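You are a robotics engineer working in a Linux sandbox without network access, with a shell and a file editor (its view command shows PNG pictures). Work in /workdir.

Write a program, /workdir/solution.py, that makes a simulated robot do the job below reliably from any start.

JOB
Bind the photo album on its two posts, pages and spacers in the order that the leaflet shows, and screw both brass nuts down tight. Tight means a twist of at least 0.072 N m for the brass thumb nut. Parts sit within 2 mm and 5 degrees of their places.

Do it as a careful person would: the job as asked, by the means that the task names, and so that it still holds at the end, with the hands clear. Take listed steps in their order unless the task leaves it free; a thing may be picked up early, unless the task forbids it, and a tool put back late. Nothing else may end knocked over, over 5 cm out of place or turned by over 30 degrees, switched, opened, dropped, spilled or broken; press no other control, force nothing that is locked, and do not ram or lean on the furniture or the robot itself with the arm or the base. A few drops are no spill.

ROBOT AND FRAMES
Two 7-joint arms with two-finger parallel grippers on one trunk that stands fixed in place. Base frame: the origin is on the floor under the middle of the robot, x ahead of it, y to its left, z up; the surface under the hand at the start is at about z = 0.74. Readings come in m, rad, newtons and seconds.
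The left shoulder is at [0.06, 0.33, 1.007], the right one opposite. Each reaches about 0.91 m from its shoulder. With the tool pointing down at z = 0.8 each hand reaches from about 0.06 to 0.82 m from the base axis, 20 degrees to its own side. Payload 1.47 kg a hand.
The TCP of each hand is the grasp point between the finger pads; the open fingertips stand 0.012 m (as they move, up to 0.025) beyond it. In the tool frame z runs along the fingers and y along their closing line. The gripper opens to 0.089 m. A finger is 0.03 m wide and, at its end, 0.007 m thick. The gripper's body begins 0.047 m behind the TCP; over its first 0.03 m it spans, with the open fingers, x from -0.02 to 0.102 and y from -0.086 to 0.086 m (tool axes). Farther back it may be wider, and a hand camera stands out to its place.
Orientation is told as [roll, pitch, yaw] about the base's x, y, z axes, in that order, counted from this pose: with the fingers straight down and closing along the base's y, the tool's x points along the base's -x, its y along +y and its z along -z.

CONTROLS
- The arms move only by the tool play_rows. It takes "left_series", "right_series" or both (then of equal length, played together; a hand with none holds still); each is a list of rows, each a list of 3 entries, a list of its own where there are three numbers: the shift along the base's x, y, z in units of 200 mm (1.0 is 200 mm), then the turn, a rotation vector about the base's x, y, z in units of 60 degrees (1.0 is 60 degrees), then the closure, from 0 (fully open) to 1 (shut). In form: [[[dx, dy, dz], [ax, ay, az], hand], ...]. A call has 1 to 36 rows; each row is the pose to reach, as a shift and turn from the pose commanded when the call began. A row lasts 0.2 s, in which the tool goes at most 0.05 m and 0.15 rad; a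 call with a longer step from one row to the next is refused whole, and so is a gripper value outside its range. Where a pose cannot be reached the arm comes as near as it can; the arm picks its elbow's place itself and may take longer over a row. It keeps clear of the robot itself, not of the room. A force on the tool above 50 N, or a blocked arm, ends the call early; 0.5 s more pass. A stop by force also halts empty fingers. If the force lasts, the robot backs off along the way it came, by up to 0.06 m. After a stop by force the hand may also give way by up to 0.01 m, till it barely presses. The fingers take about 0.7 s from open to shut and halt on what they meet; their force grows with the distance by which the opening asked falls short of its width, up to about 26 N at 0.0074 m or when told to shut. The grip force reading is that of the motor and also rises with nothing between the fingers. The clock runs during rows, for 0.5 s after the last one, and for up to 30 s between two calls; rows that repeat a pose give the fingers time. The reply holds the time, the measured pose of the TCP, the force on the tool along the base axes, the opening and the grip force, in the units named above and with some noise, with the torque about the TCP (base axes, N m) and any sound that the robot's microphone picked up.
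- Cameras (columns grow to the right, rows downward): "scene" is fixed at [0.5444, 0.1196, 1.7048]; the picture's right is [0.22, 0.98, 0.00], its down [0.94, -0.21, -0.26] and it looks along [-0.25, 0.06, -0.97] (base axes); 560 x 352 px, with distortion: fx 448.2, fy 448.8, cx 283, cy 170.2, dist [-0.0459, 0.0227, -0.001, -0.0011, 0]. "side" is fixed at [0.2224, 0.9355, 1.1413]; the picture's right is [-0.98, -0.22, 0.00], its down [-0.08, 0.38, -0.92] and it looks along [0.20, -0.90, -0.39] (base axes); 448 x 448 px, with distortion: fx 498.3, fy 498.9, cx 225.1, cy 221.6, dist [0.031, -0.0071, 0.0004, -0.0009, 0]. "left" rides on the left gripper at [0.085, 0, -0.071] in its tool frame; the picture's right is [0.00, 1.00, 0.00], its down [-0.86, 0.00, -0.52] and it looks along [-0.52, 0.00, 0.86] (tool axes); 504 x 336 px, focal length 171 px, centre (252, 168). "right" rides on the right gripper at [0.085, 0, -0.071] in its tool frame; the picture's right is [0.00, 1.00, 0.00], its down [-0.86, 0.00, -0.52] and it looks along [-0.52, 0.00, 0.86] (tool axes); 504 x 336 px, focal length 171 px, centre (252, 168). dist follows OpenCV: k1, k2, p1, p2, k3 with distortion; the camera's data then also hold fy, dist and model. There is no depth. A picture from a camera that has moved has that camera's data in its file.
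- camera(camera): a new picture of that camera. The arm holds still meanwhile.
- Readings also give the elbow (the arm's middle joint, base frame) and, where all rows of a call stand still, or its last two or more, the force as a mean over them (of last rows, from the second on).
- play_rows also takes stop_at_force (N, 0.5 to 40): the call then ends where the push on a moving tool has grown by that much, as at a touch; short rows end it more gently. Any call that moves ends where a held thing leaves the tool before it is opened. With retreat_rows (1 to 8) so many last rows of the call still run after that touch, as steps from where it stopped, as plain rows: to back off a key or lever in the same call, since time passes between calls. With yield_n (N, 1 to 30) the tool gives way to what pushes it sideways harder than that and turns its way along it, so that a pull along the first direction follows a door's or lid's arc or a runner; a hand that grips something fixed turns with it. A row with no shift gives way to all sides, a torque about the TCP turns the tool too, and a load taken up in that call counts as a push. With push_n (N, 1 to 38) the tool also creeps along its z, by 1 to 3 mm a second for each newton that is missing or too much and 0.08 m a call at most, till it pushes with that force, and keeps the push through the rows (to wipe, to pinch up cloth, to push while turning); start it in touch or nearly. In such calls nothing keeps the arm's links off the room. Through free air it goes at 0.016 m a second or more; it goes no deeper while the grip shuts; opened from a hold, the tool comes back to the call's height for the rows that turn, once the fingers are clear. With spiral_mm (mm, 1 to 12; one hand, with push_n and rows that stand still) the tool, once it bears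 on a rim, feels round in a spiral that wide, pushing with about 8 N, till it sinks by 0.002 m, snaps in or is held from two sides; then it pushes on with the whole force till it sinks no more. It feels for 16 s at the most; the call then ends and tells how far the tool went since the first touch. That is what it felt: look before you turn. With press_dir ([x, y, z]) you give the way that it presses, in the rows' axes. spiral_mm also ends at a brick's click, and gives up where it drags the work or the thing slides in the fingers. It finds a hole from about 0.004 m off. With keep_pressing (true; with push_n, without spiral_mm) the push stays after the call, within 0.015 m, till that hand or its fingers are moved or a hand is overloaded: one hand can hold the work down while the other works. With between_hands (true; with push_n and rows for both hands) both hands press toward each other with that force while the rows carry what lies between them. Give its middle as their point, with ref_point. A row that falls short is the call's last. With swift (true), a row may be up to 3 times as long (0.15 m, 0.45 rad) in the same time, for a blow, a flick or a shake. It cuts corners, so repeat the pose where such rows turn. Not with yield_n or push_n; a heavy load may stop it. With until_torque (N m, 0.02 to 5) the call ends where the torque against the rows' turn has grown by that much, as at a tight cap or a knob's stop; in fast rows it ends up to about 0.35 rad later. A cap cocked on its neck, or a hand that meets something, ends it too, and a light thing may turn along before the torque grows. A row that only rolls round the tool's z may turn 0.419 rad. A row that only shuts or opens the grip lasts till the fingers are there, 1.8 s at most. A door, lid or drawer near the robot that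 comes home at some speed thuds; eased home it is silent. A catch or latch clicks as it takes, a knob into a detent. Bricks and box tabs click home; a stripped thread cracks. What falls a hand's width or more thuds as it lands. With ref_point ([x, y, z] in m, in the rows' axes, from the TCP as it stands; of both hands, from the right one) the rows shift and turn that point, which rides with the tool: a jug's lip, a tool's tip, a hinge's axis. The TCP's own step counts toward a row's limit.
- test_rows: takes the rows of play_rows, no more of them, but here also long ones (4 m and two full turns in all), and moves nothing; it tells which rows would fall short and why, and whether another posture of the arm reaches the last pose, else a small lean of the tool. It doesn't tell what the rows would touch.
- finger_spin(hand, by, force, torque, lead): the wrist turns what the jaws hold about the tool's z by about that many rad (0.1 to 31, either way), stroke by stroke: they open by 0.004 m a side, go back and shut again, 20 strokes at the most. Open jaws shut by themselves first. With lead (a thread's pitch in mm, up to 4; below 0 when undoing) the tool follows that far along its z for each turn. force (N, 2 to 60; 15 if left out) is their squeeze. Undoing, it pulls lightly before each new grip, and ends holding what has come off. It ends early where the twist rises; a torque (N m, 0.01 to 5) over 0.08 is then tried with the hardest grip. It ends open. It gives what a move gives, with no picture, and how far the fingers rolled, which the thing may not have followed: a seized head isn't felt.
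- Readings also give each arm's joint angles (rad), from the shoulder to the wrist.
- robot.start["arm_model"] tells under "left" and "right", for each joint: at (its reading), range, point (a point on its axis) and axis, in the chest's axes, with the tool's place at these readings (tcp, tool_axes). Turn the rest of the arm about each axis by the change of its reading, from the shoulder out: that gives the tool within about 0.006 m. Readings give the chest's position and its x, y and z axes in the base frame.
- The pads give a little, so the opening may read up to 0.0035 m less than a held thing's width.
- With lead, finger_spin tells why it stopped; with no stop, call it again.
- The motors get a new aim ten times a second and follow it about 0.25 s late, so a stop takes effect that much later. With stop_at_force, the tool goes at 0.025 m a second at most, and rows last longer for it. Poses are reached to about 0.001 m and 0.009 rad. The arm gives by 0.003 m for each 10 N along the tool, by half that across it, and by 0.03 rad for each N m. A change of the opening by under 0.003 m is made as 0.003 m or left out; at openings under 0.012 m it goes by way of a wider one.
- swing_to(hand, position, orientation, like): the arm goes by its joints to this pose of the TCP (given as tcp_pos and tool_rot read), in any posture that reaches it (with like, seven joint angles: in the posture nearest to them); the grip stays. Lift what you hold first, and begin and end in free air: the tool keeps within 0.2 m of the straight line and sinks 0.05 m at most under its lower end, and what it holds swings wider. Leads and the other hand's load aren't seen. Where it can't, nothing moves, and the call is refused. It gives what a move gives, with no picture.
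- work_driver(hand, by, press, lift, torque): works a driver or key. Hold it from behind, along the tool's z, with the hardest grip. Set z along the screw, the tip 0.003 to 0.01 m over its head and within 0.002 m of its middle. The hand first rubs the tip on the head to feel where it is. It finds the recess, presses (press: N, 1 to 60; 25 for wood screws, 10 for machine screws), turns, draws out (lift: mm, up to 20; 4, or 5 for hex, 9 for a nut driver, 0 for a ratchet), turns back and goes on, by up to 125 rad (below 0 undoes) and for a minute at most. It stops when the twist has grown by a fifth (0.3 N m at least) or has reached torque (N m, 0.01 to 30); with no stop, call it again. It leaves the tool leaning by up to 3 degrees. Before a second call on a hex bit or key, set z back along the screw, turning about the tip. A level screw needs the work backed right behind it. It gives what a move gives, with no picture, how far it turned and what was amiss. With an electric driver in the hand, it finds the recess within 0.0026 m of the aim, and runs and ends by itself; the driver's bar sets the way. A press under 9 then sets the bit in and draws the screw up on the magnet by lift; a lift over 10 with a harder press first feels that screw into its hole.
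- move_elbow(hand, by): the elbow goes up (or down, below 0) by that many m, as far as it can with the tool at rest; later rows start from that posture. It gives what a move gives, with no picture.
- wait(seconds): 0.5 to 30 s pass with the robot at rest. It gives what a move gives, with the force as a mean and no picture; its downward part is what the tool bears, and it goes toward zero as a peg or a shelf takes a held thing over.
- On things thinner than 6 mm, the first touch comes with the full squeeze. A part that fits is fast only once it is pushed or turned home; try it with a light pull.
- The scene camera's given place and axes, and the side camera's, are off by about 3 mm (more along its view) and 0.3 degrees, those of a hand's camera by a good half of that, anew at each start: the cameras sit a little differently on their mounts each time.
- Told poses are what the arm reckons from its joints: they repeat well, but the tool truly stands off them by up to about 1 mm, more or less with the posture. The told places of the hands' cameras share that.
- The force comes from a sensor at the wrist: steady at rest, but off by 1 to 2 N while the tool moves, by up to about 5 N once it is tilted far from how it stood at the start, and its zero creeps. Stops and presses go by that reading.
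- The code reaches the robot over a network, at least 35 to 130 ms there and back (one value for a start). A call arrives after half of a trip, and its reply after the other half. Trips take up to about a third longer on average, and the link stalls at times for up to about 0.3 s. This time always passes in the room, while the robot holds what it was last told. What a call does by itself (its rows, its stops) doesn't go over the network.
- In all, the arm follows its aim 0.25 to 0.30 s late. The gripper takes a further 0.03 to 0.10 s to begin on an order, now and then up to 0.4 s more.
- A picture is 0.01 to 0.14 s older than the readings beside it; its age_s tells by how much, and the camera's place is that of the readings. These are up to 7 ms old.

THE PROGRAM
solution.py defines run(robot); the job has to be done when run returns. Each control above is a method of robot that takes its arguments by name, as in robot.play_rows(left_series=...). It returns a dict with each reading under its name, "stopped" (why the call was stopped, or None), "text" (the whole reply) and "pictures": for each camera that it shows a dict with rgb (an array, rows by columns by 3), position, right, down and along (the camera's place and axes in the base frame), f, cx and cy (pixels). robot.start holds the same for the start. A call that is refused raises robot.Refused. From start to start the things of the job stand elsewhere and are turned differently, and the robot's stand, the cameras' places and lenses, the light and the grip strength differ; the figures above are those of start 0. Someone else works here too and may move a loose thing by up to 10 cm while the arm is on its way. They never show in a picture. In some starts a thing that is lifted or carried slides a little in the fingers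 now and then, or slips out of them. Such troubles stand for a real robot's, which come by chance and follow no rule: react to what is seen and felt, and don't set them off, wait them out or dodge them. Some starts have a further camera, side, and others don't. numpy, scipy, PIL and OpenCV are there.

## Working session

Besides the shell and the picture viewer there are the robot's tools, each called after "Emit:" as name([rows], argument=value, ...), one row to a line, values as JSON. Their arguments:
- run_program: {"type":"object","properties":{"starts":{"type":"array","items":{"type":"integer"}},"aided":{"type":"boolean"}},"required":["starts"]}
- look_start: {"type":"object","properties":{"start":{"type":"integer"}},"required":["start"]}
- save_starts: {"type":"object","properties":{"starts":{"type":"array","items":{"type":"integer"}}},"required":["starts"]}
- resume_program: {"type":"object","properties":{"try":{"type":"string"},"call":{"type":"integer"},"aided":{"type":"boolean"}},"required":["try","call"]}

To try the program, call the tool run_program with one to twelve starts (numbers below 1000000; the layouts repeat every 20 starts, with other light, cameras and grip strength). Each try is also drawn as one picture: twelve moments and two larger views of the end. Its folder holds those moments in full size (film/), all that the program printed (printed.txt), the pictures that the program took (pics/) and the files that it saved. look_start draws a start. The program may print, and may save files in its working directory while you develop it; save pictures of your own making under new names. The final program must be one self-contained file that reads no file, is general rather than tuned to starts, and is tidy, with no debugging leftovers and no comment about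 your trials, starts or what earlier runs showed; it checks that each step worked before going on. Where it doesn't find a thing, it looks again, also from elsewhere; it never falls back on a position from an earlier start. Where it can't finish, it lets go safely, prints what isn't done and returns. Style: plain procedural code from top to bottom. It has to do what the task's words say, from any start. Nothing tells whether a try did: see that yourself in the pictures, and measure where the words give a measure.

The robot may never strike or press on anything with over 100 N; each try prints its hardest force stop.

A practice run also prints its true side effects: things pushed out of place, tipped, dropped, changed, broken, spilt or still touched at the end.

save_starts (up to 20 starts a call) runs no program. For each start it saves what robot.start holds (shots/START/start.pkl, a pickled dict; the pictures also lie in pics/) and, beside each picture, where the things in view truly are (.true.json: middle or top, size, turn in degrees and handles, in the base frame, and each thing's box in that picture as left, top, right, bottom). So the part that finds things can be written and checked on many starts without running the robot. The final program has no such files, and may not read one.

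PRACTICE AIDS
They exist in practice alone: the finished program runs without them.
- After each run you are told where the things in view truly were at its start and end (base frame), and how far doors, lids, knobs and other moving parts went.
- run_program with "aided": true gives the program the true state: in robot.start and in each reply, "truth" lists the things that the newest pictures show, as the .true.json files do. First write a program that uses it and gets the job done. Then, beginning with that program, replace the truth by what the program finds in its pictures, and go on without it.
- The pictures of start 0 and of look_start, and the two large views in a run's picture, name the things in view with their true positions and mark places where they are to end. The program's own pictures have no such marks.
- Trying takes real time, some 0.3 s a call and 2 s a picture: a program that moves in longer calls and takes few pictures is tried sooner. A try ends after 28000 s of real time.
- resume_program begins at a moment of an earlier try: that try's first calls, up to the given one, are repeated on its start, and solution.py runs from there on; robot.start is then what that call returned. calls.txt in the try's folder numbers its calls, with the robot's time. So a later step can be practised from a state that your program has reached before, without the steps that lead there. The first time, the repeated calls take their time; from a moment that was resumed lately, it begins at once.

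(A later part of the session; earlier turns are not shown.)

Emit:
run_program(starts=[4,2,9,12], aided=true)

```text
start 4: the program ran to its end; ended at 918 s after 421 calls; force stops 0; side effects: none; picture: runs/023_start4/film.png
truly, at the start (base frame, m): album back middle [0.567, 0.129, 0.76], turned -54.0 degrees; lake page middle [0.603, 0.28, 0.759], turned -90.0 degrees; spacer strip middle [0.644, -0.026, 0.757], turned -91.0 degrees; poppies page middle [0.467, 0.39, 0.759], turned -90.0 degrees; spacer strip middle [0.589, -0.026, 0.757], turned -91.0 degrees; sunset page middle [0.603, 0.39, 0.759], turned -90.0 degrees; spacer strip middle [0.534, -0.025, 0.757], turned -91.0 degrees; daisies page middle [0.467, 0.28, 0.759], turned -90.0 degrees; album cover middle [0.598, -0.141, 0.756], turned -91.0 degrees; brass thumb nut middle [0.403, -0.121, 0.747], turned -81.0 degrees; brass thumb nut middle [0.475, -0.07, 0.754], turned -179.0 degrees; album cover board middle [0.554, -0.086, 0.748], turned -91.0 degrees; album page board middle [0.54, 0.335, 0.748], turned -90.0 degrees; cardboard base middle [0.55, -0.3, 0.745], turned 95.0 degrees; photo album leaflet middle [0.855, 0.218, 0.873], turned -103.0 degrees
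truly, at the end (base frame, m): album back middle [0.455, 0.155, 0.76], turned -114.0 degrees; lake page middle [0.451, 0.156, 0.749], turned -113.0 degrees; spacer strip middle [0.499, 0.136, 0.761], turned -114.0 degrees; poppies page middle [0.451, 0.156, 0.754], turned -114.0 degrees; spacer strip middle [0.498, 0.135, 0.75], turned -114.0 degrees; sunset page middle [0.451, 0.157, 0.76], turned -114.0 degrees; spacer strip middle [0.498, 0.135, 0.755], turned -113.0 degrees; daisies page middle [0.451, 0.156, 0.765], turned -113.0 degrees; album cover middle [0.455, 0.154, 0.768], turned -113.0 degrees; brass thumb nut middle [0.506, 0.152, 0.778], turned 47.0 degrees; brass thumb nut middle [0.491, 0.119, 0.778], turned 125.0 degrees; cardboard base middle [0.55, -0.3, 0.745], turned 95.0 degrees; album page board middle [0.54, 0.335, 0.748], turned -90.0 degrees; album cover board middle [0.554, -0.086, 0.748], turned -91.0 degrees
A nut: it found no way there; nothing moved.
The album is bound and both nuts are tight.
clock 918 cpu 21 pics 90

start 2: the program ran to its end; ended at 1144 s after 489 calls; force stops 0; side effects: none; picture: runs/023_start2/film.png
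truly, at the start (base frame, m): album back middle [0.516, 0.128, 0.76], turned 28.0 degrees; lake page middle [0.553, 0.28, 0.759], turned -90.0 degrees; spacer strip middle [0.58, -0.025, 0.757], turned -90.0 degrees; poppies page middle [0.417, 0.39, 0.759], turned -90.0 degrees; spacer strip middle [0.525, -0.025, 0.757], turned -90.0 degrees; sunset page middle [0.553, 0.39, 0.759], turned -90.0 degrees; spacer strip middle [0.47, -0.025, 0.757], turned -90.0 degrees; daisies page middle [0.417, 0.28, 0.759], turned -90.0 degrees; album cover middle [0.535, -0.14, 0.756], turned -90.0 degrees; brass thumb nut middle [0.621, 0.036, 0.754], turned -89.0 degrees; brass thumb nut middle [0.328, -0.087, 0.746], turned 35.0 degrees; cardboard base middle [0.457, -0.292, 0.745], turned 95.0 degrees; album cover board middle [0.49, -0.085, 0.748], turned -90.0 degrees; album page board middle [0.49, 0.335, 0.748], turned -90.0 degrees; photo album leaflet middle [0.817, 0.067, 0.873], turned -106.0 degrees
truly, at the end (base frame, m): album back middle [0.411, 0.156, 0.76], turned -111.0 degrees; lake page middle [0.406, 0.158, 0.749], turned -111.0 degrees; spacer strip middle [0.455, 0.14, 0.75], turned -110.0 degrees; poppies page middle [0.406, 0.158, 0.754], turned -111.0 degrees; spacer strip middle [0.454, 0.139, 0.755], turned -111.0 degrees; sunset page middle [0.406, 0.159, 0.76], turned -111.0 degrees; spacer strip middle [0.455, 0.139, 0.761], turned -111.0 degrees; daisies page middle [0.406, 0.159, 0.765], turned -111.0 degrees; album cover middle [0.412, 0.157, 0.768], turned -112.0 degrees; brass thumb nut middle [0.461, 0.156, 0.778], turned -140.0 degrees; brass thumb nut middle [0.448, 0.123, 0.778], turned -126.0 degrees; cardboard base middle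 [0.457, -0.292, 0.745], turned 95.0 degrees; album page board middle [0.49, 0.336, 0.748], turned -90.0 degrees; album cover board middle [0.49, -0.085, 0.748], turned -90.0 degrees
A nut: stopped in row 11 (right hand): the held thing left the tool; the commanded pose is now the measured one.
The album is bound and both nuts are tight.
clock 1144 cpu 23 pics 109

start 9: the program ran to its end; ended at 402 s after 266 calls; force stops 0; side effects: none; picture: runs/023_start9/film.png
truly, at the start (base frame, m): album back middle [0.48, 0.055, 0.76], turned 80.0 degrees; lake page middle [0.503, 0.23, 0.759], turned -90.0 degrees; spacer strip middle [0.53, -0.075, 0.757], turned -90.0 degrees; poppies page middle [0.367, 0.34, 0.759], turned -90.0 degrees; spacer strip middle [0.475, -0.075, 0.757], turned -90.0 degrees; sunset page middle [0.503, 0.34, 0.759], turned -90.0 degrees; spacer strip middle [0.42, -0.075, 0.757], turned -90.0 degrees; daisies page middle [0.367, 0.23, 0.759], turned -90.0 degrees; album cover middle [0.485, -0.19, 0.756], turned -90.0 degrees; brass thumb nut middle [0.328, -0.095, 0.754], turned 142.0 degrees; brass thumb nut middle [0.379, -0.282, 0.746], turned -167.0 degrees; cardboard base middle [0.447, -0.348, 0.745], turned 93.0 degrees; album cover board middle [0.44, -0.135, 0.748], turned -90.0 degrees; album page board middle [0.44, 0.285, 0.748], turned -90.0 degrees; photo album leaflet middle [0.72, 0.016, 0.873], turned -89.0 degrees
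truly, at the end (base frame, m): album back middle [0.361, 0.107, 0.76], turned -109.0 degrees; lake page middle [0.357, 0.109, 0.749], turned -109.0 degrees; spacer strip middle [0.406, 0.092, 0.755], turned -110.0 degrees; poppies page middle [0.357, 0.109, 0.754], turned -109.0 degrees; spacer strip middle [0.406, 0.092, 0.75], turned -110.0 degrees; sunset page middle [0.357, 0.109, 0.76], turned -109.0 degrees; spacer strip middle [0.406, 0.092, 0.761], turned -109.0 degrees; daisies page middle [0.357, 0.109, 0.765], turned -109.0 degrees; album cover middle [0.362, 0.107, 0.772], turned -109.0 degrees; brass thumb nut middle [0.328, -0.095, 0.754], turned 142.0 degrees; brass thumb nut middle [0.379, -0.282, 0.746], turned -167.0 degrees; cardboard base middle [0.447, -0.348, 0.745], turned 93.0 degrees; album cover board middle [0.44, -0.135, 0.748], turned -90.0 degrees; album page board middle [0.44, 0.285, 0.748], turned -90.0 degrees
The cover: stopped in row 5 (right hand): the held thing left the tool; the commanded pose is now the measured one.
Could not thread on the cover: the album was not found again.
Not done: thread on the cover; screw on the first nut; screw on the second nut; tighten the first nut; tighten the second nut.
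clock 402 cpu 19 pics 71

start 12: the program ran to its end; ended at 18 s after 10 calls; force stops 0; side effects: none; picture: runs/023_start12/film.png
truly, at the start (base frame, m): album back middle [0.56, 0.223, 0.76], turned 62.0 degrees; lake page middle [0.603, 0.38, 0.759], turned -90.0 degrees; spacer strip middle [0.625, 0.076, 0.757], turned -87.0 degrees; poppies page middle [0.467, 0.49, 0.759], turned -90.0 degrees; spacer strip middle [0.57, 0.073, 0.757], turned -87.0 degrees; sunset page middle [0.603, 0.49, 0.759], turned -90.0 degrees; spacer strip middle [0.515, 0.07, 0.757], turned -87.0 degrees; daisies page middle [0.467, 0.38, 0.759], turned -90.0 degrees; album cover middle [0.586, -0.041, 0.756], turned -87.0 degrees; brass thumb nut middle [0.576, -0.107, 0.754], turned 64.0 degrees; brass thumb nut middle [0.463, 0.021, 0.754], turned 135.0 degrees; album cover board middle [0.538, 0.011, 0.748], turned -87.0 degrees; cardboard base middle [0.538, -0.196, 0.745], turned 93.0 degrees; album page board middle [0.54, 0.435, 0.748], turned -90.0 degrees; photo album leaflet middle [0.819, 0.135, 0.873], turned -87.0 degrees
truly, at the end (base frame, m): album back middle [0.56, 0.223, 0.76], turned 62.0 degrees; lake page middle [0.603, 0.38, 0.759], turned -90.0 degrees; spacer strip middle [0.625, 0.076, 0.757], turned -87.0 degrees; poppies page middle [0.467, 0.49, 0.759], turned -90.0 degrees; spacer strip middle [0.57, 0.073, 0.757], turned -87.0 degrees; sunset page middle [0.603, 0.49, 0.759], turned -90.0 degrees; spacer strip middle [0.515, 0.07, 0.757], turned -87.0 degrees; daisies page middle [0.467, 0.38, 0.759], turned -90.0 degrees; album cover middle [0.586, -0.041, 0.756], turned -87.0 degrees; brass thumb nut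 middle [0.576, -0.107, 0.754], turned 64.0 degrees; brass thumb nut middle [0.463, 0.021, 0.754], turned 135.0 degrees; album page board middle [0.54, 0.435, 0.748], turned -90.0 degrees; cardboard base middle [0.538, -0.196, 0.745], turned 93.0 degrees; album cover board middle [0.538, 0.011, 0.748], turned -87.0 degrees
Could not lay out the album's back: stopped in row 5 (right hand): the arm was blocked (forearm on something outside); the commanded pose is now the measured one.
Not done: lay out the album's back; thread on the blue page; thread on the spacer; thread on the red page; thread on the spacer; thread on the orange page; thread on the spacer; thread on the green page; thread on the cover; screw on the first nut; screw on the second nut; tighten the first nut; tighten the second nut.
clock 18 cpu 2 pics 3
```

```bash
cd /workdir; cut -c1-300 runs/023_start12/log.txt | tail -n +2 | head -30; echo; n=$(grep -n "left the tool" runs/023_start9/log.txt | head -1 | cut -d: -f1); tail -n +$((n-8)) runs/023_start9/log.txt | cut -c1-250 | head -50
```

```text
# calibrate ['right'] -> True
1 t3.5 swing_to swing<survey<find_boards<set_out  L p[439.6, 320.4, 979.2] r[0.002, 0.298, -3.14] F[-0.1, 0.1, 0.1] T[-0.01, -0.01, 0.0] w88.7 g0.1 j3=0.00 j7=0.04
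2 t4.7 play_rows set_gap<survey<find_boards<set_out  L p[440.0, 320.3, 979.4] r[0.0, 0.298, 3.141] F[-0.1, 0.0, 0.1] T[0.0, -0.01, 0.0] w88.7 g0.1 j3=0.00 j7=0.04 E[0.0, 0.3, -0.6]
3 t9.2 swing_to swing<survey<find_boards<set_out  R p[439.9, -120.0, 979.6] r[-0.002, 0.296, 3.136] F[0.4, 0.0, 0.6] T[0.0, 0.1, 0.01] w88.7 g0.0 j3=0.01 j7=0.70
4 t10.4 play_rows set_gap<survey<find_boards<set_out  R p[439.9, -119.9, 979.6] r[-0.002, 0.297, 3.139] F[0.5, 0.0, 0.5] T[0.01, 0.1, 0.01] w88.7 g0.1 j3=0.01 j7=0.70 E[-0.1, 0.1, -0.4]
['stopped', 'text', 'taken', 'truth', 'pictures']taken
5 t10.4 camera look<survey<find_boards<set_out {'camera': 'left'} PIC0
6 t10.4 camera look<survey<find_boards<set_out {'camera': 'right'} PIC1
7 t10.4 camera look<survey<find_boards<set_out {'camera': 'scene'} PIC2
# find_board [] -> [538.7, 434.0, 748.0] yaw 0.1 lean 0.0
# find_board [] -> [537.5, 11.8, 748.0] yaw 2.8 lean 0.0
# binding_place [] -> [476.7, 213.1, 740.0] yaw -39.9 lean 0.0
8 t14.6 play_rows move<park<make_room<travel<centre_on<find_part  R p[414.0, -233.8, 931.4] r[0.002, 0.103, -3.134] F[0.1, 0.1, 0.4] T[-0.01, 0.02, 0.0] w88.7 g0.0 j3=-0.10 j7=0.34 STOP:stopped in row 5 (right hand): the arm was blocked (forearm on something outside); the commanded pose is now the m
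      > the right forearm leant on something, up to 40 N
      > hardest press of base, trunk or arm so far: 35 N
# centre_on ['left', 'back'] FAILED stopped in row 5 (right hand): the arm was blocked (forearm on something outside); the commanded pose is now the measured one
# find_part ['left', 'back'] FAILED stopped in row 5 (right hand): the arm was blocked (forearm on something outside); the commanded pose is now the measured one
# locate ['back'] FAILED stopped in row 5 (right hand): the arm was blocked (forearm on something outside); the commanded pose is now the measured one
# PRINT Could not lay out the album's back: stopped in row 5 (right hand): the arm was blocked (forearm on something outside); the commanded pose is now the measured one.
# PRINT Not done: lay out the album's back; thread on the blue page; thread on the spacer; thread on the red page; thread on the spacer; thread on the orange page; thread on the spacer; thread on the green page; thread on the cover; screw on the first nut; screw on the second nut; tighten the first 
9 t16.4 play_rows move<park<clear_hands  L p[399.6, 500.7, 908.8] r[0.002, -0.004, -3.142] F[-0.2, 0.0, 0.1] T[0.01, -0.03, 0.02] w88.7 g0.1 j3=-0.33 j7=-0.39 E[-0.4, 0.7, -1.2]
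      > hardest press of base, trunk or arm so far: 35 N
10 t17.6 play_rows move<park<clear_hands  R p[400.2, -300.0, 910.2] r[0.0, 0.002, 3.14] F[0.4, 0.1, 0.2] T[-0.01, 0.07, 0.0] w88.7 g0.2 j3=-0.22 j7=0.17 E[0.2, 0.0, 0.2]
      > hardest press of base, trunk or arm so far: 35 N

216 t330.1 play_rows move<grasp<pick_part<add_part  R p[520.7, -190.5, 819.5] r[0.002, -0.002, -3.138] F[0.2, 0.2, 0.1] T[-0.02, 0.02, -0.01] w66.0 g0.0 j3=-0.63 j7=0.09 E[-0.1, 0.5, -0.4]
217 t331.6 play_rows move<grasp<pick_part<add_part  R p[520.8, -191.3, 785.6] r[0.0, 0.0, 3.137] F[0.1, 0.3, 0.3] T[-0.02, 0.02, -0.01] w66.0 g0.1 j3=-0.58 j7=0.04 E[-0.0, -0.3, 0.5]
218 t334.0 play_rows move<lower<grasp<pick_part<add_part {'stop_at_force': 3.0} R p[521.0, -191.0, 773.4] r[0.0, 0.0, 3.137] F[0.4, 0.2, 0.1] T[0.0, 0.05, -0.01] w66.0 g0.2 j3=-0.56 j7=0.02 E[0.2, 0.1, 0.3]
219 t335.5 play_rows set_gap<grasp<pick_part<add_part  R p[521.0, -191.0, 773.4] r[0.0, 0.0, 3.137] F[0.5, 0.2, 0.1] T[-0.01, 0.07, -0.01] w58.8 g0.2 j3=-0.56 j7=0.02 E[0.1, 0.1, 0.2]
220 t337.1 play_rows set_gap<grasp<pick_part<add_part  R p[521.0, -191.0, 773.4] r[0.0, 0.002, 3.137] F[0.4, 0.2, 0.1] T[-0.01, 0.04, -0.01] w56.0 g20.1 j3=-0.56 j7=0.02 E[0.1, 0.1, 0.2]
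# grasp ['right'] -> None
221 t337.1 camera look<pick_part<add_part {'camera': 'right'} PIC57
# fit_held ['cover'] -> ([11.6, 0.0, 18.2] yaw 179.9 lean 0.3, 0.9457) | true [532.0, -190.0, 757.0] yaw -0.0 lean 0.0 tilt 0
222 t338.6 play_rows move<rise<carry<thread_on<add_part  R p[520.2, -191.1, 810.1] r[-0.002, 0.002, 3.137] F[-0.3, 0.6, -0.3] T[-0.06, -0.03, -0.01] w45.6 g0.1 j3=-0.61 j7=0.09 STOP:stopped in row 5 (right hand): the held thing left the tool; the com
# thread_on ['right', 'cover'] FAILED stopped in row 5 (right hand): the held thing left the tool; the commanded pose is now the measured one
# PRINT The cover: stopped in row 5 (right hand): the held thing left the tool; the commanded pose is now the measured one.
223 t340.2 play_rows set_gap<let_go<put_down<return_part<add_part  R p[519.8, -191.1, 809.8] r[-0.002, 0.002, 3.137] F[0.1, 0.3, 0.1] T[-0.02, 0.0, -0.01] w55.6 g0.1 j3=-0.61 j7=0.09 E[-0.4, 0.0, -0.3]
224 t341.5 play_rows move<rise<let_go<put_down<return_part<add_part  R p[520.3, -191.3, 830.3] r[-0.002, 0.002, 3.137] F[0.1, 0.3, 0.1] T[-0.02, 0.02, -0.01] w55.6 g0.0 j3=-0.63 j7=0.12 E[0.1, -0.2, 0.2]
225 t343.8 play_rows move<travel<look_at_album<is_seated<add_part  R p[395.6, 95.1, 829.3] r[0.0, 0.0, 2.805] F[0.2, -0.1, 0.2] T[0.05, 0.02, 0.0] w88.8 g0.0 j3=-0.47 j7=1.05 E[-0.4, 0.2, -0.7]
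226 t343.8 camera look<look_at_album<is_seated<add_part {'camera': 'right'} PIC58
227 t345.2 play_rows move<travel<look_at_album<is_seated<add_part  R p[352.9, 109.6, 829.7] r[0.0, 0.0, 2.805] F[0.1, 0.0, 0.2] T[0.02, 0.01, -0.01] w88.8 g0.1 j3=-0.46 j7=1.15 E[-0.6, -0.2, -0.3]
228 t345.2 camera look<look_at_album<is_seated<add_part {'camera': 'right'} PIC59
# seated cover [-0.0, 0.0, 0.0] yaw 0.0 lean 0.0 0.0 [] 0.7671548069388489
# is_seated ['right', 'cover'] -> False
229 t348.3 play_rows move<park<make_room<travel<look_at_album<measure_album  R p[400.4, -300.4, 909.9] r[0.0, -0.002, 3.142] F[0.3, 0.8, 0.2] T[-0.09, 0.03, 0.0] w88.8 g0.0 j3=-0.84 j7=0.47 E[0.4, -0.4, -0.1]
230 t351.3 play_rows move<travel<look_at_album<measure_album<place_album<add_part  L p[395.7, 94.3, 829.9] r[-0.002, 0.003, 2.81] F[0.5, 0.2, -0.6] T[-0.04, 0.08, -0.01] w88.8 g0.1 j3=-0.35 j7=0.27 E[-0.3, -0.6, -0.1]
231 t351.3 camera look<look_at_album<measure_album<place_album<add_part {'camera': 'left'} PIC60
232 t352.6 play_rows move<travel<look_at_album<measure_album<place_album<add_part  L p[354.0, 109.6, 830.2] r[0.002, -0.003, 2.805] F[0.5, 0.2, -0.2] T[-0.03, 0.08, -0.01] w88.8 g0.0 j3=-0.33 j7=0.34 E[0.5, -0.2, 0.2]
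233 t352.6 camera look<look_at_album<measure_album<place_album<add_part {'camera': 'left'} PIC61
# fit_album [] -> ([405.5, 91.4, 740.0] yaw -18.9 lean 0.0, 0.7348) | true [405.4, 91.7, 760.0] yaw -19.0 lean 0.0 tilt 0
# measure_album ['left'] -> True
234 t357.3 play_rows move<park<make_room<travel<centre_on<find_part  L p[399.9, 500.3, 910.4] r[-0.006, 0.0, 3.142] F[0.4, -0.1, -0.3] T[0.0, 0.06, -0.01] w88.8 g0.0 j3=-0.93 j7=-0.16 E[-0.1, 0.3, 0.4]
235 t359.0 play_rows move<travel<centre_on<find_part<locate<add_part  R p[472.2, -190.4, 840.5] r[0.002, -0.002, 3.142] F[0.0, 0.5, 0.1] T[-0.05, 0.0, -0.01] w88.8 g0.0 j3=-1.01 j7=0.18 E[-0.0, 0.5, 0.5]
236 t360.3 play_rows move<rise<travel<centre_on<find_part<locate  R p[472.5, -190.5, 875.0] r[0.0, 0.0, 3.142] F[0.2, 0.1, -0.2] T[0.02, 0.02, -0.01] w88.8 g0.1 j3=-1.04 j7=0.30 E[0.3, 0.2, 0.0]
237 t362.4 swing_to swing<travel<centre_on<find_part<locate<add_part  R p[472.4, -190.5, 874.9] r[0.0, -0.002, 3.14] F[0.1, 0.1, 0.0] T[0.01, 0.01, 0.0] w88.8 g0.1 j3=-0.65 j7=0.32
238 t363.8 play_rows move<travel<centre_on<find_part<locate<add_part  R p[472.4, -191.7, 840.3] r[0.0, -0.002, 3.14] F[0.1, 0.2, 0.1] T[-0.01, 0.01, -0.01] w88.8 g0.1 j3=-0.64 j7=0.26 E[0.2, -0.8, 0.3]
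239 t363.8 camera look<centre_on<find_part<locate<add_part {'camera': 'right'} PIC62
# centre_on ['right', 'cover'] -> (pic, [530.2, -191.2, 748.0] yaw -0.0 lean 0.0)
240 t365.5 play_rows move<find_part<locate<add_part  R p[508.0, -189.8, 819.9] r[0.0, -0.002, 3.131] F[0.2, 0.5, 0.1] T[-0.05, 0.03, -0.01] w88.8 g0.0 j3=-0.60 j7=0.14 E[0.3, 0.5, -0.1]
241 t365.5 camera look<find_part<locate<add_part {'camera': 'right'} PIC63
# find_part ['right', 'cover'] -> [533.0, -191.5, 754.5] yaw -0.4 lean 0.3 | true [532.0, -190.0, 756.0] yaw -0.0 lean 0.0 tilt 0
# locate ['cover'] -> (right, [533.0, -191.5, 754.5] yaw -0.4 lean 0.3)
242 t366.9 play_rows move<grasp<pick_part<add_part  R p[520.9, -191.7, 819.9] r[0.0, -0.002, 3.133] F[0.1, 0.2, 0.0] T[-0.01, 0.02, -0.01] w65.6 g0.0 j3=-0.59 j7=0.12 E[-0.1, -0.3, -0.1]
243 t368.4 play_rows move<grasp<pick_part<add_part  R p[521.3, -191.5, 785.2] r[-0.002, -0.002, 3.131] F[0.3, 0.4, 0.0] T[-0.04, 0.04, -0.01] w65.6 g0.0 j3=-0.54 j7=0.07 E[0.3, -0.1, 0.3]
244 t370.7 play_rows move<lower<grasp<pick_part<add_part {'stop_at_force': 3.0} R p[521.5, -191.5, 772.9] r[0.0, -0.002, 3.133] F[0.1, 0.2, 0.2] T[0.01, 0.02, 0.0] w65.6 g0.0 j3=-0.52 j7=0.05 E[0.4, -0.0, 0.0]
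245 t372.3 play_rows set_gap<grasp<pick_part<add_part  R p[521.5, -191.5, 773.0] r[0.0, -0.002, 3.133] F[0.0, 0.2, 0.3] T[0.0, -0.01, -0.01] w58.8 g0.0 j3=-0.52 j7=0.05 E[0.2, -0.0, 0.1]
246 t373.8 play_rows set_gap<grasp<pick_part<add_part  R p[521.4, -191.6, 773.4] r[-0.002, 0.005, 3.133] F[0.3, 0.3, 1.2] T[0.0, 0.11, -0.01] w56.0 g20.0 j3=-0.52 j7=0.05 E[0.1, -0.1, 0.5]
# grasp ['right'] -> None
247 t373.8 camera look<pick_part<add_part {'camera': 'right'} PIC64
# fit_held ['cover'] -> ([11.3, 0.0, 17.9] yaw 180.0 lean 1.1, 0.9889) | true [532.0, -190.8, 757.0] yaw -1.0 lean 0.0 tilt 1
248 t375.8 play_rows move<rise<carry<thread_on<add_part  R p[520.6, -191.2, 810.0] r[-0.002, 0.0, 3.133] F[0.4, 0.5, 0.0] T[-0.04, 0.05, 0.0] w56.0 g20.1 j3=-0.56 j7=0.11 E[-0.7, 0.3, 0.1]
249 t379.5 play_rows move<carry<thread_on<add_part  R p[356.5, 108.0, 810.5] r[-0.016, 0.002, 2.813] F[0.1, 0.1, 0.0] T[0.02, 0.0, -0.01] w56.0 g19.7 j3=-0.45 j7=1.11 E[-0.4, 0.3, 0.6]
250 t379.5 camera look<thread_on<add_part {'camera': 'right'} PIC65
# fit_held ['cover'] -> ([11.5, 0.0, 18.1] yaw 179.9 lean 1.0, 1) | true [366.4, 105.7, 794.0] yaw -19.0 lean 0.0 tilt 0
# fit_album [] -> ([406.9, 90.6, 740.0] yaw -19.5 lean 0.0, 0.6667) | true [405.4, 91.7, 760.0] yaw -19.0 lean 0.0 tilt 0
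```

```bash
cd /workdir; for s in 4 2; do n=$(grep -n "loose_nuts" runs/023_start$s/log.txt | head -1 | cut -d: -f1); tail -n +$n runs/023_start$s/log.txt | grep "^#\|set_nut_down\|release_nut\|STOP\|REFUS" | grep -v "fit_album\|grasp\|measure_album" | sed 's/<fetch_nut<add_nut//; s/play_rows //; s/T\[[^]]*\]//; s/STOP:stopped in row . (right hand)://' | cut -c1-190; echo; done
```

```text
# loose_nuts [] -> ([0.405, -0.1195, 0.75], [0.4755, -0.0745, 0.75])
# fit_nut [] -> ([402.4, -121.0, 746.7] yaw 178.4 lean 90.0, 0.6885) | true [403.0, -121.0, 747.0] yaw 9.0 lean 0.0 tilt 87
# hole_depth [] -> 0.55
# hole_depth [] -> -0.0248
# examine_nut ['right'] -> ([402.4, -121.0, 746.7] yaw 178.4 lean 90.0, (pic, pic, pic)) | true [403.0, -121.0, 747.0] yaw 9.0 lean 0.0 tilt 87
# pick_nut ['right'] -> [-8.6, -0.2, 21.1] yaw 173.2 lean 89.9 | true [402.0, -120.0, 747.0] yaw -1.0 lean 0.0 tilt 87
268 t366.3 move<rise<set_nut_down  R p[394.0, -119.0, 875.4] r[0.002, 0.002, -0.146] F[-0.4, -0.1, 0.3]  w14.7 g20.0 j3=0.09 j7=-2.44 E[0.5, 0.7, 0.4]
269 swing_to swing<set_nut_down REFUSED it found no way there; nothing moved
# PRINT A nut: it found no way there; nothing moved.
270 t370.3 swing_to swing<set_nut_down<release_nut  R p[467.8, -145.6, 875.7] r[-0.002, 0.0, -3.138] F[-0.4, 0.3, 0.0]  w14.7 g19.8 j3=0.09 j7=0.42
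271 t372.3 move<set_nut_down<release_nut  R p[467.4, -145.3, 790.3] r[-0.002, 0.0, -3.136] F[-0.7, 0.4, 0.2]  w14.7 g19.4 j3=0.00 j7=0.42 E[-0.3, -0.0, 0.3]
272 t375.3 move<lower<set_nut_down<release_nut {'stop_at_force': 2} R p[467.8, -145.0, 775.6] r[-0.002, 0.0, -3.136] F[-0.5, 0.4, 0.2]  w14.7 g19.9 j3=0.01 j7=0.42 STOP:stopped in row 12 (ri
273 t376.3 move<set_nut_down<release_nut  R p[467.7, -145.3, 776.6] r[-0.002, 0.0, 3.138] F[-0.5, 0.6, 0.2]  w14.7 g19.6 j3=0.00 j7=0.43 E[0.0, -0.0, -0.5]
274 t377.6 set_gap<set_nut_down<release_nut  R p[467.7, -145.3, 776.6] r[-0.002, 0.0, 3.138] F[-0.4, 0.4, 0.2]  w18.7 g0.0 j3=0.00 j7=0.43 E[0.0, -0.0, -0.5]
275 t379.2 set_gap<set_nut_down<release_nut  R p[467.7, -145.3, 776.6] r[-0.002, 0.0, 3.138] F[-0.5, 0.2, 0.2]  w31.7 g0.1 j3=0.00 j7=0.43 E[0.0, -0.0, -0.5]
276 t382.0 move<rise<set_nut_down<release_nut  R p[467.3, -145.8, 874.9] r[-0.002, 0.0, 3.138] F[-0.5, 0.5, 0.2]  w31.7 g0.0 j3=0.01 j7=0.43 E[-0.4, -0.5, -0.1]
277 t382.8 swing_to swing<set_nut_down<release_nut  R p[467.3, -145.7, 874.7] r[-0.002, 0.0, 3.138] F[-0.7, 0.6, 0.0]  w31.7 g0.0 j3=0.01 j7=0.43
# fit_nut [] -> ([460.5, -144.8, 754.7] yaw -0.4 lean 90.0, 0.77) | true [462.0, -145.0, 755.0] yaw -172.0 lean 0.0 tilt 87
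# hole_depth [] -> 0.6317
# hole_depth [] -> -0.06748
# examine_nut ['right'] -> ([460.5, -144.8, 754.7] yaw -0.4 lean 90.0, (pic, pic, pic)) | true [462.0, -145.0, 755.0] yaw -172.0 lean 0.0 tilt 87
# pick_nut ['right'] -> [-9.1, 0.1, 21.2] yaw -180.0 lean 89.8 | true [475.0, -70.0, 754.0] yaw -89.0 lean 0.0 tilt 0
295 t413.5 move<rise<set_nut_down  R p[469.4, -145.2, 875.2] r[0.0, 0.004, 3.135] F[-0.7, 0.0, 0.1]  w14.7 g19.2 j3=-0.02 j7=0.43 E[-0.1, -0.4, 0.2]
296 t416.9 swing_to swing<set_nut_down  R p[467.9, -145.3, 875.3] r[0.004, 1.079, 2.101] F[-0.3, 0.5, 0.7]  w14.7 g18.9 j3=-0.00 j7=2.50
297 t418.9 move<set_nut_down  R p[467.5, -145.3, 790.0] r[-0.007, 1.084, 2.089] F[-0.4, 0.2, 0.8]  w14.7 g19.5 j3=-0.01 j7=2.65 E[-0.2, -0.0, 0.0]
298 t422.1 move<lower<set_nut_down {'stop_at_force': 2} R p[467.5, -145.4, 774.2] r[-0.007, 1.084, 2.089] F[-0.1, 0.4, 1.5]  w14.7 g19.1 j3=-0.02 j7=2.67 STOP:stopped in row 13 (right hand):
299 t423.1 move<set_nut_down  R p[467.1, -145.2, 775.1] r[-0.005, 1.084, 2.091] F[-0.3, 0.5, 0.7]  w14.7 g19.2 j3=-0.02 j7=2.67 E[-0.6, 0.1, -0.6]
300 t424.5 set_gap<set_nut_down  R p[468.2, -145.6, 775.2] r[0.009, 1.079, 2.103] F[-0.4, 0.4, 0.8]  w18.7 g0.1 j3=-0.02 j7=2.66 E[0.5, -0.3, -0.5]
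301 t425.9 set_gap<set_nut_down  R p[468.2, -145.6, 775.2] r[0.009, 1.079, 2.103] F[-0.5, 0.5, 0.8]  w31.7 g0.0 j3=-0.02 j7=2.66 E[0.5, -0.3, -0.5]
302 t428.6 move<rise<set_nut_down  R p[467.2, -145.4, 874.6] r[0.009, 1.079, 2.103] F[-0.4, 0.4, 0.6]  w31.9 g0.1 j3=-0.00 j7=2.50 E[-0.5, -0.1, -0.4]
303 t431.8 swing_to swing<set_nut_down  R p[474.7, -157.5, 875.4] r[0.0, 0.002, 3.138] F[-0.7, 0.2, 0.1]  w31.9 g0.0 j3=0.04 j7=0.40
# fit_nut [] -> ([472.9, -155.2, 754.7] yaw 0.0 lean 0.0, 0.7643) | true [474.0, -155.0, 754.0] yaw -173.0 lean 0.0 tilt 0
# hole_depth [] -> -0.01035
# hole_depth [] -> -0.08066
# hole_depth [] -> -0.02497
# examine_nut ['right'] -> ([472.9, -155.2, 754.7] yaw -0.0 lean 0.0, (pic, pic, pic)) | true [474.0, -155.0, 754.0] yaw -173.0 lean 0.0 tilt 0
# pick_nut ['right'] -> [-0.3, -0.3, 21.4] yaw -179.9 lean 0.1 | true [475.0, -70.0, 754.0] yaw -89.0 lean 0.0 tilt 0
320 t462.1 move<lower<put_on_post<add_nut {'stop_at_force': 3.0} R p[474.6, 151.3, 799.4] r[0.002, 0.0, 2.763] F[-0.4, 0.5, 1.2]  w14.7 g19.2 j3=0.07 j7=1.27 STOP:stopped in row 10 (right ha
# heldnut [-0.3, 0.0, 21.7] yaw -180.0 lean 0.0 [-0.8, -0.0, 21.7] yaw 180.0 lean 0.0 0.5
325 t468.5 move<lower<put_on_post<add_nut {'stop_at_force': 3.0} R p[510.6, 156.8, 804.2] r[0.002, 0.0, 2.772] F[-0.2, -0.1, 1.1]  w14.7 g18.4 j3=0.06 j7=1.22 STOP:stopped in row 10 (right h
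# probe nut (0, 0) 3.9
# put_on_post [] -> None
# spin [] -> (17.45, False)
# spin [] -> (17.99, False)
328 t617.8 finger_spin spin<run_down<add_nut {'by': 4.552999999999997, 'force': 15, 'lead': 0.8, 'torque': 0.1} R p[507.9, 155.6, 798.6] r[-0.024, -0.007, 3.023] F[-0.2, 0.3, 1.0]  w23.5 g0.
# spin [] -> (2.496, True)
# run_down 37.943000000000005 True
# capped [-0.3, 0.3, 0.2] yaw 0.0 lean 0.0 0.776595744680851
# fit_nut [] -> ([474.4, -69.9, 754.7] yaw 0.0 lean 0.0, 0.8043) | true [475.0, -70.0, 754.0] yaw -89.0 lean 0.0 tilt 0
# hole_depth [] -> 0.01018
# hole_depth [] -> -0.004255
# hole_depth [] -> 0.01684
# examine_nut ['right'] -> ([474.4, -69.9, 754.7] yaw -0.0 lean 0.0, (pic, pic, pic)) | true [475.0, -70.0, 754.0] yaw -89.0 lean 0.0 tilt 0
# pick_nut ['right'] -> [0.1, 0.0, 20.8] yaw -179.8 lean 0.0 | true [475.0, -70.0, 755.0] yaw -89.0 lean 0.0 tilt 0
354 t653.9 move<lower<put_on_post<add_nut {'stop_at_force': 3.0} R p[469.4, 152.3, 798.7] r[0.0, 0.0, 2.752] F[-0.4, 0.3, 1.2]  w14.7 g18.6 j3=0.01 j7=1.26  the force on the tool changed by 
# heldnut [0.1, 0.0, 21.5] yaw -180.0 lean 0.0 [-0.3, -0.0, 21.5] yaw 180.0 lean 0.0 0.47058823529411764
359 t660.0 move<lower<put_on_post<add_nut {'stop_at_force': 3.0} R p[492.6, 123.8, 806.5] r[0.0, 0.002, 2.752] F[-0.2, -0.4, 1.3]  w14.7 g19.4 j3=0.01 j7=1.20  the force on the tool changed 
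# probe nut (0, 0) 1.4
362 t664.0 move<lower<put_on_post<add_nut {'stop_at_force': 3.0} R p[491.9, 124.2, 807.2] r[0.0, 0.0, 2.752] F[-0.3, 0.3, 1.1]  w14.7 g19.1 j3=0.01 j7=1.20  the force on the tool changed by 
# probe nut (-0.8, 0) 0.7
365 t668.3 move<lower<put_on_post<add_nut {'stop_at_force': 3.0} R p[492.7, 123.6, 806.3] r[0.0, 0.0, 2.752] F[-0.6, -0.2, 1.2]  w14.7 g19.4 j3=0.01 j7=1.20  the force on the tool changed by
# probe nut (0.8, 0) 1.6
# heldnut [0.1, 0.0, 21.5] yaw -180.0 lean 0.0 [-0.4, -0.0, 21.5] yaw 180.0 lean 0.0 0.5294117647058824
371 t675.4 move<lower<put_on_post<add_nut {'stop_at_force': 3.0} R p[492.5, 123.8, 806.4] r[0.0, 0.002, 2.752] F[-0.4, -0.2, 1.2]  w14.7 g19.9 j3=0.01 j7=1.20  the force on the tool changed 
# probe nut (0, 0) 1.4
374 t679.7 move<lower<put_on_post<add_nut {'stop_at_force': 3.0} R p[492.4, 125.0, 806.8] r[0.0, 0.0, 2.752] F[-0.4, 0.7, 1.3]  w14.7 g19.0 j3=0.01 j7=1.20  the force on the tool changed by 
# probe nut (0, 0.8) 1.0
377 t684.5 move<lower<put_on_post<add_nut {'stop_at_force': 3.0} R p[491.6, 123.1, 803.7] r[0.0, 0.0, 2.743] F[0.3, 0.4, 1.4]  w14.7 g19.1 j3=0.00 j7=1.21 STOP:stopped in row 10 (right hand)
# probe nut (0, -0.8) 4.1
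# put_on_post [] -> None
# spin [] -> (17.99, False)
# spin [] -> (17.99, False)
380 t842.0 finger_spin spin<run_down<add_nut {'by': 4.0120000000000005, 'force': 15, 'lead': 0.8, 'torque': 0.1} R p[488.4, 117.6, 799.7] r[-0.012, -0.007, 2.714] F[-0.1, 0.1, 0.8]  w23.5 g0
# spin [] -> (2.217, True)
# run_down 38.205 True
# capped [-0.6, 0.3, -0.9] yaw 0.0 lean 0.0 0.7419354838709677
403 t879.9 finger_spin spin<tighten {'by': 2.5, 'force': 15, 'lead': 0.8, 'torque': 0.125} R p[505.6, 150.5, 798.6] r[-0.002, -0.002, 2.365] F[-0.1, 0.1, 0.8]  w24.0 g0.1 j3=-0.05 j7=1.57 ST
# spin [] -> (0.297, True)
418 t912.5 finger_spin spin<tighten {'by': 2.5, 'force': 15, 'lead': 0.8, 'torque': 0.125} R p[490.3, 117.9, 799.0] r[0.0, 0.002, 2.494] F[-0.3, 0.2, 0.8]  w22.9 g0.1 j3=-0.07 j7=1.42 STOP:t
# spin [] -> (0.017, True)
# PRINT The album is bound and both nuts are tight.

# loose_nuts [] -> ([0.3285, -0.085, 0.75], [0.6225, 0.032, 0.75])
# fit_nut [] -> ([328.5, -87.1, 746.7] yaw 180.0 lean 0.0, 0.6963) | true [328.0, -87.0, 746.0] yaw 125.0 lean 0.0 tilt 180
# hole_depth [] -> 0.5545
# hole_depth [] -> 0.4664
# hole_depth [] -> 0.1599
# examine_nut ['right'] -> ([328.5, -87.1, 746.7] yaw -180.0 lean 0.0, (pic, pic, pic)) | true [328.0, -87.0, 746.0] yaw 125.0 lean 0.0 tilt 180
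# pick_nut ['right'] -> [-7.8, -0.2, 20.7] yaw -90.0 lean 0.1 | true [328.0, -87.0, 747.0] yaw 125.0 lean 0.0 tilt 180
238 t346.4 move<rise<set_nut_down  R p[328.6, -94.7, 875.6] r[-0.002, 0.0, 1.571] F[0.1, 0.3, -0.2]  w14.7 g17.6 j3=0.11 j7=2.26 E[0.3, 0.4, 0.6]
239 t348.2 swing_to swing<set_nut_down  R p[406.8, -65.0, 874.6] r[0.007, 1.084, 2.103] F[0.2, -0.1, -0.5]  w14.7 g17.6 j3=0.00 j7=2.54
240 t350.2 move<set_nut_down  R p[405.8, -65.4, 789.8] r[0.007, 1.084, 2.103] F[0.1, -0.2, -0.5]  w14.7 g18.0 j3=-0.01 j7=2.65 E[-0.2, -0.3, -0.2]
241 t353.5 move<lower<set_nut_down {'stop_at_force': 2} R p[405.9, -64.7, 773.3] r[0.005, 1.084, 2.103] F[0.3, -0.1, -0.1]  w14.7 g18.3 j3=-0.01 j7=2.68 STOP:stopped in row 14 (right hand): 
242 t354.5 move<set_nut_down  R p[405.8, -65.0, 774.0] r[0.007, 1.084, 2.103] F[0.3, -0.3, -0.5]  w14.7 g17.8 j3=-0.01 j7=2.67 E[-0.2, 0.1, -0.8]
243 t356.0 set_gap<set_nut_down  R p[405.8, -65.0, 774.1] r[-0.011, 1.079, 2.089] F[0.2, -0.1, -0.6]  w18.9 g0.0 j3=-0.01 j7=2.68 E[-0.2, 0.1, -0.7]
244 t357.4 set_gap<set_nut_down  R p[405.8, -65.0, 774.0] r[-0.009, 1.079, 2.089] F[0.2, -0.1, -0.5]  w31.9 g0.1 j3=-0.01 j7=2.68 E[-0.2, 0.1, -0.8]
245 t360.4 move<rise<set_nut_down  R p[406.1, -65.6, 875.0] r[-0.011, 1.079, 2.089] F[0.2, -0.1, -0.7]  w31.9 g0.0 j3=-0.00 j7=2.54 E[0.1, -0.5, 0.0]
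246 t363.4 swing_to swing<set_nut_down  R p[412.5, -76.4, 874.6] r[0.003, 0.002, 3.138] F[0.1, 0.5, -0.2]  w31.9 g0.1 j3=-0.00 j7=0.63
# fit_nut [] -> ([410.7, -74.1, 754.7] yaw -63.0 lean 90.0, 0.6488) | true [410.0, -74.0, 755.0] yaw 117.0 lean 0.0 tilt 87
# hole_depth [] -> 0.3009
# hole_depth [] -> -0.02685
# examine_nut ['right'] -> ([410.7, -74.1, 754.7] yaw -63.0 lean 90.0, (pic, pic, pic)) | true [410.0, -74.0, 755.0] yaw 117.0 lean 0.0 tilt 87
# pick_nut ['right'] -> [-9.2, 0.6, 21.1] yaw -179.9 lean 89.9 | true [411.0, -74.0, 755.0] yaw 117.0 lean 0.0 tilt 88
264 t393.0 move<rise<set_nut_down  R p[414.4, -82.2, 875.5] r[0.007, -0.002, 2.044] F[0.1, 0.6, -0.3]  w7.1 g0.0 j3=-0.03 j7=1.71 STOP:stopped in row 11 (right hand): the held thing left the
# PRINT A nut: stopped in row 11 (right hand): the held thing left the tool; the commanded pose is now the measured one.
265 t394.5 set_gap<let_go<release_nut  R p[414.4, -82.2, 875.4] r[0.007, -0.002, 2.044] F[0.0, 0.5, -0.3]  w17.2 g0.1 j3=-0.03 j7=1.71 E[0.0, 0.0, -0.1]
266 t395.7 move<rise<let_go<release_nut  R p[414.1, -82.7, 896.0] r[0.005, -0.001, 2.044] F[0.2, 0.8, -0.3]  w17.2 g0.0 j3=-0.03 j7=1.71 E[-0.3, -0.5, 0.5]
267 t397.7 swing_to swing<release_nut  R p[414.1, -82.5, 895.8] r[-0.002, -0.001, -3.142] F[0.1, 0.3, -0.1]  w17.2 g0.1 j3=-0.02 j7=0.61
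# examine_nut ['right'] -> None
# fit_nut [] -> ([621.7, 36.0, 754.7] yaw 0.0 lean 0.0, 0.7) | true [621.0, 36.0, 754.0] yaw 1.0 lean 0.0 tilt 0
# hole_depth [] -> -0.006816
# hole_depth [] -> -0.04855
# hole_depth [] -> 0.004519
# examine_nut ['right'] -> ([621.7, 36.0, 754.7] yaw -0.0 lean 0.0, (pic, pic, pic)) | true [621.0, 36.0, 754.0] yaw 1.0 lean 0.0 tilt 0
# pick_nut ['right'] -> [-0.1, 0.1, 20.7] yaw -179.9 lean 0.2 | true [456.0, -57.0, 754.0] yaw 42.0 lean 0.0 tilt 0
288 t432.1 move<lower<put_on_post<add_nut {'stop_at_force': 3.0} R p[424.4, 151.0, 799.1] r[-0.003, 0.002, 2.772] F[0.0, 0.6, 1.0]  w14.7 g15.8 j3=-0.02 j7=1.28 STOP:stopped in row 10 (right
# heldnut [-0.1, 0.0, 21.5] yaw -180.0 lean 0.0 [0.7, -0.0, 21.5] yaw 180.0 lean 0.0 0.6470588235294118
293 t438.5 move<lower<put_on_post<add_nut {'stop_at_force': 3.0} R p[460.8, 155.6, 803.9] r[-0.003, 0.002, 2.772] F[-0.1, 0.5, 0.3]  w14.7 g15.8 j3=-0.02 j7=1.24  the force on the tool chang
# probe nut (0, 0) 4.1
# put_on_post [] -> None
# spin [] -> (17.99, False)
# spin [] -> (17.99, False)
296 t590.4 finger_spin spin<run_down<add_nut {'by': 4.0120000000000005, 'force': 15, 'lead': 0.8, 'torque': 0.1} R p[460.3, 154.1, 799.6] r[0.012, 0.004, 2.922] F[0.1, 0.5, 0.1]  w23.5 g0.0 
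# spin [] -> (2.339, True)
# run_down 38.327 True
# capped [0.1, -0.2, -0.1] yaw 0.0 lean 0.0 0.7096774193548387
# loose_nuts [] -> ([0.4545, -0.0625, 0.75])
# fit_nut [] -> ([457.9, -57.1, 754.7] yaw 8.5 lean 90.0, 0.6171) | true [456.0, -57.0, 754.0] yaw 42.0 lean 0.0 tilt 0
# hole_depth [] -> -0.1973
# hole_depth [] -> -0.3419
# fit_nut [] -> ([456.9, -57.5, 754.7] yaw 0.0 lean 0.0, 0.6643) | true [456.0, -57.0, 754.0] yaw 42.0 lean 0.0 tilt 0
# hole_depth [] -> 0.04224
# hole_depth [] -> -0.03405
# hole_depth [] -> 0.0529
# examine_nut ['right'] -> ([456.9, -57.5, 754.7] yaw -0.0 lean 0.0, (pic, pic, pic)) | true [456.0, -57.0, 754.0] yaw 42.0 lean 0.0 tilt 0
# pick_nut ['right'] -> [-0.4, 0.5, 26.1] yaw -150.0 lean 0.3 | true [457.0, -57.0, 754.0] yaw 41.0 lean 0.0 tilt 0
341 t653.3 move<rise<set_nut_down  R p[457.2, -57.2, 875.5] r[-0.005, -0.002, -2.618] F[0.2, 0.8, 0.0]  w14.7 g15.9 j3=0.11 j7=0.09 E[0.3, 0.3, 0.5]
342 t654.8 swing_to swing<set_nut_down  R p[404.9, -65.3, 874.6] r[0.0, -0.002, -3.142] F[0.3, 0.6, -0.5]  w14.7 g16.9 j3=0.11 j7=0.65
343 t656.8 move<set_nut_down  R p[405.8, -65.6, 790.0] r[0.0, -0.002, -3.14] F[0.3, 0.6, 0.2]  w14.7 g16.5 j3=0.02 j7=0.65 E[-0.2, -0.5, 0.0]
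344 t659.0 move<lower<set_nut_down {'stop_at_force': 2} R p[405.9, -65.5, 781.0] r[0.0, -0.002, -3.14] F[0.2, 0.7, 0.7]  w14.7 g16.9 j3=0.02 j7=0.65  the force on the tool changed by as much
345 t660.0 move<set_nut_down  R p[406.5, -64.5, 782.8] r[0.0, -0.002, -3.14] F[0.2, 0.6, 0.2]  w14.7 g15.9 j3=0.02 j7=0.65 E[0.5, 0.6, 0.3]
346 t661.5 set_gap<set_nut_down  R p[406.4, -64.6, 782.8] r[0.0, -0.002, -3.14] F[0.1, 0.7, 0.3]  w18.9 g0.0 j3=0.02 j7=0.65 E[0.4, 0.5, 0.3]
347 t662.9 set_gap<set_nut_down  R p[406.4, -64.6, 782.8] r[0.0, -0.002, -3.14] F[0.2, 0.6, 0.4]  w31.9 g0.1 j3=0.02 j7=0.65 E[0.4, 0.5, 0.3]
348 t665.7 move<rise<set_nut_down  R p[405.6, -65.3, 875.4] r[0.0, -0.002, -3.14] F[0.2, 0.6, 0.2]  w31.9 g0.1 j3=0.03 j7=0.65 E[-0.4, -0.2, 0.4]
349 t666.5 swing_to swing<set_nut_down  R p[406.3, -64.3, 875.3] r[0.0, -0.002, -3.14] F[0.1, 0.6, 0.2]  w31.9 g0.2 j3=0.03 j7=0.65
# fit_nut [] -> ([407.0, -64.8, 754.7] yaw 0.0 lean 0.0, 0.7234) | true [406.0, -65.0, 754.0] yaw 12.0 lean 0.0 tilt 0
# hole_depth [] -> 0.05281
# hole_depth [] -> -0.04799
# hole_depth [] -> 0.0875
# examine_nut ['right'] -> ([407.0, -64.8, 754.7] yaw -0.0 lean 0.0, (pic, pic, pic)) | true [406.0, -65.0, 754.0] yaw 12.0 lean 0.0 tilt 0
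# pick_nut ['right'] -> [-0.1, -0.4, 20.5] yaw 179.8 lean 0.4 | true [406.0, -65.0, 754.0] yaw 12.0 lean 0.0 tilt 0
365 t694.3 move<lower<put_on_post<add_nut {'stop_at_force': 3.0} R p[425.6, 150.8, 799.2] r[0.002, -0.002, 2.695] F[0.2, 0.5, 0.6]  w14.7 g14.4 j3=0.03 j7=1.38  the force on the tool changed
# heldnut [-0.1, 0.0, 21.8] yaw -180.0 lean 0.0 [0.2, -0.0, 21.8] yaw -180.0 lean 0.0 0.5
370 t701.2 move<lower<put_on_post<add_nut {'stop_at_force': 3.0} R p[446.8, 121.0, 803.5] r[0.0, -0.002, 2.714] F[0.2, 0.8, 0.6]  w14.7 g14.2 j3=0.03 j7=1.30 STOP:stopped in row 11 (right ha
# probe nut (0, 0) 4.9
# put_on_post [] -> None
# spin [] -> (17.63, False)
# spin [] -> (17.99, False)
373 t851.4 finger_spin spin<run_down<add_nut {'by': 4.378, 'force': 15, 'lead': 0.8, 'torque': 0.1} R p[444.3, 117.8, 797.0] r[-0.004, 0.012, 2.908] F[0.4, 0.7, 0.0]  w22.9 g0.1 j3=0.05 j7=1
# spin [] -> (2.478, True)
# run_down 38.1 True
# capped [-0.7, -0.5, -1.0] yaw 0.0 lean 0.0 0.7127659574468085
396 t904.6 finger_spin spin<tighten {'by': 2.5, 'force': 15, 'lead': 0.8, 'torque': 0.125} R p[459.5, 149.4, 799.0] r[0.005, -0.007, 2.496] F[0.4, 0.5, 0.1]  w23.9 g0.1 j3=-0.04 j7=1.50 STOP
# spin [] -> (2.269, True)
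411 t950.7 finger_spin spin<tighten {'by': 2.5, 'force': 15, 'lead': 0.8, 'torque': 0.115} R p[461.2, 145.9, 798.5] r[0.003, -0.001, 2.295] F[0.4, 0.7, 0.0]  w23.1 g0.1 j3=-0.09 j7=1.67 STOP
# spin [] -> (1.902, True)
426 t977.2 move<carry<move_album<place_album<tighten  L p[454.5, 140.6, 801.4] r[-0.002, -0.004, 2.789] F[-1.2, -0.1, -0.8]  w50.8 g20.6 j3=0.16 j7=0.13 STOP:stopped in row 3 (left hand): th
427 t978.7 move<lower<put_down<place_album<tighten {'stop_at_force': 3.0} L p[454.8, 140.4, 796.0] r[-0.002, -0.002, 2.789] F[-1.8, -0.1, 0.2]  w50.8 g20.3 j3=0.15 j7=0.14 STOP:stopped in ro
441 t1007.5 finger_spin spin<tighten {'by': 2.5, 'force': 15, 'lead': 0.8, 'torque': 0.105} R p[461.0, 155.2, 799.2] r[0.002, -0.004, 2.437] F[0.3, 0.6, 0.1]  w23.1 g0.0 j3=-0.11 j7=1.53 STO
# spin [] -> (0.297, True)
456 t1059.6 finger_spin spin<tighten {'by': 2.5, 'force': 15, 'lead': 0.8, 'torque': 0.125} R p[447.2, 120.0, 799.3] r[0.004, 0.009, 2.674] F[0.7, 0.6, 0.4]  w23.9 g0.1 j3=-0.09 j7=1.30 STOP
# spin [] -> (1.955, True)
471 t1104.5 finger_spin spin<tighten {'by': 2.5, 'force': 15, 'lead': 0.8, 'torque': 0.115} R p[447.6, 120.3, 799.3] r[0.004, 0.002, 2.62] F[0.3, 0.7, 0.2]  w23.9 g0.0 j3=-0.08 j7=1.35 STOP:
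# spin [] -> (2.059, True)
486 t1138.8 finger_spin spin<tighten {'by': 2.5, 'force': 15, 'lead': 0.8, 'torque': 0.105} R p[447.2, 121.2, 799.0] r[0.002, 0.0, 2.601] F[0.3, 0.7, 0.3]  w23.1 g0.0 j3=-0.08 j7=1.36 STOP:t
# spin [] -> (0.017, True)
# PRINT The album is bound and both nuts are tight.
```

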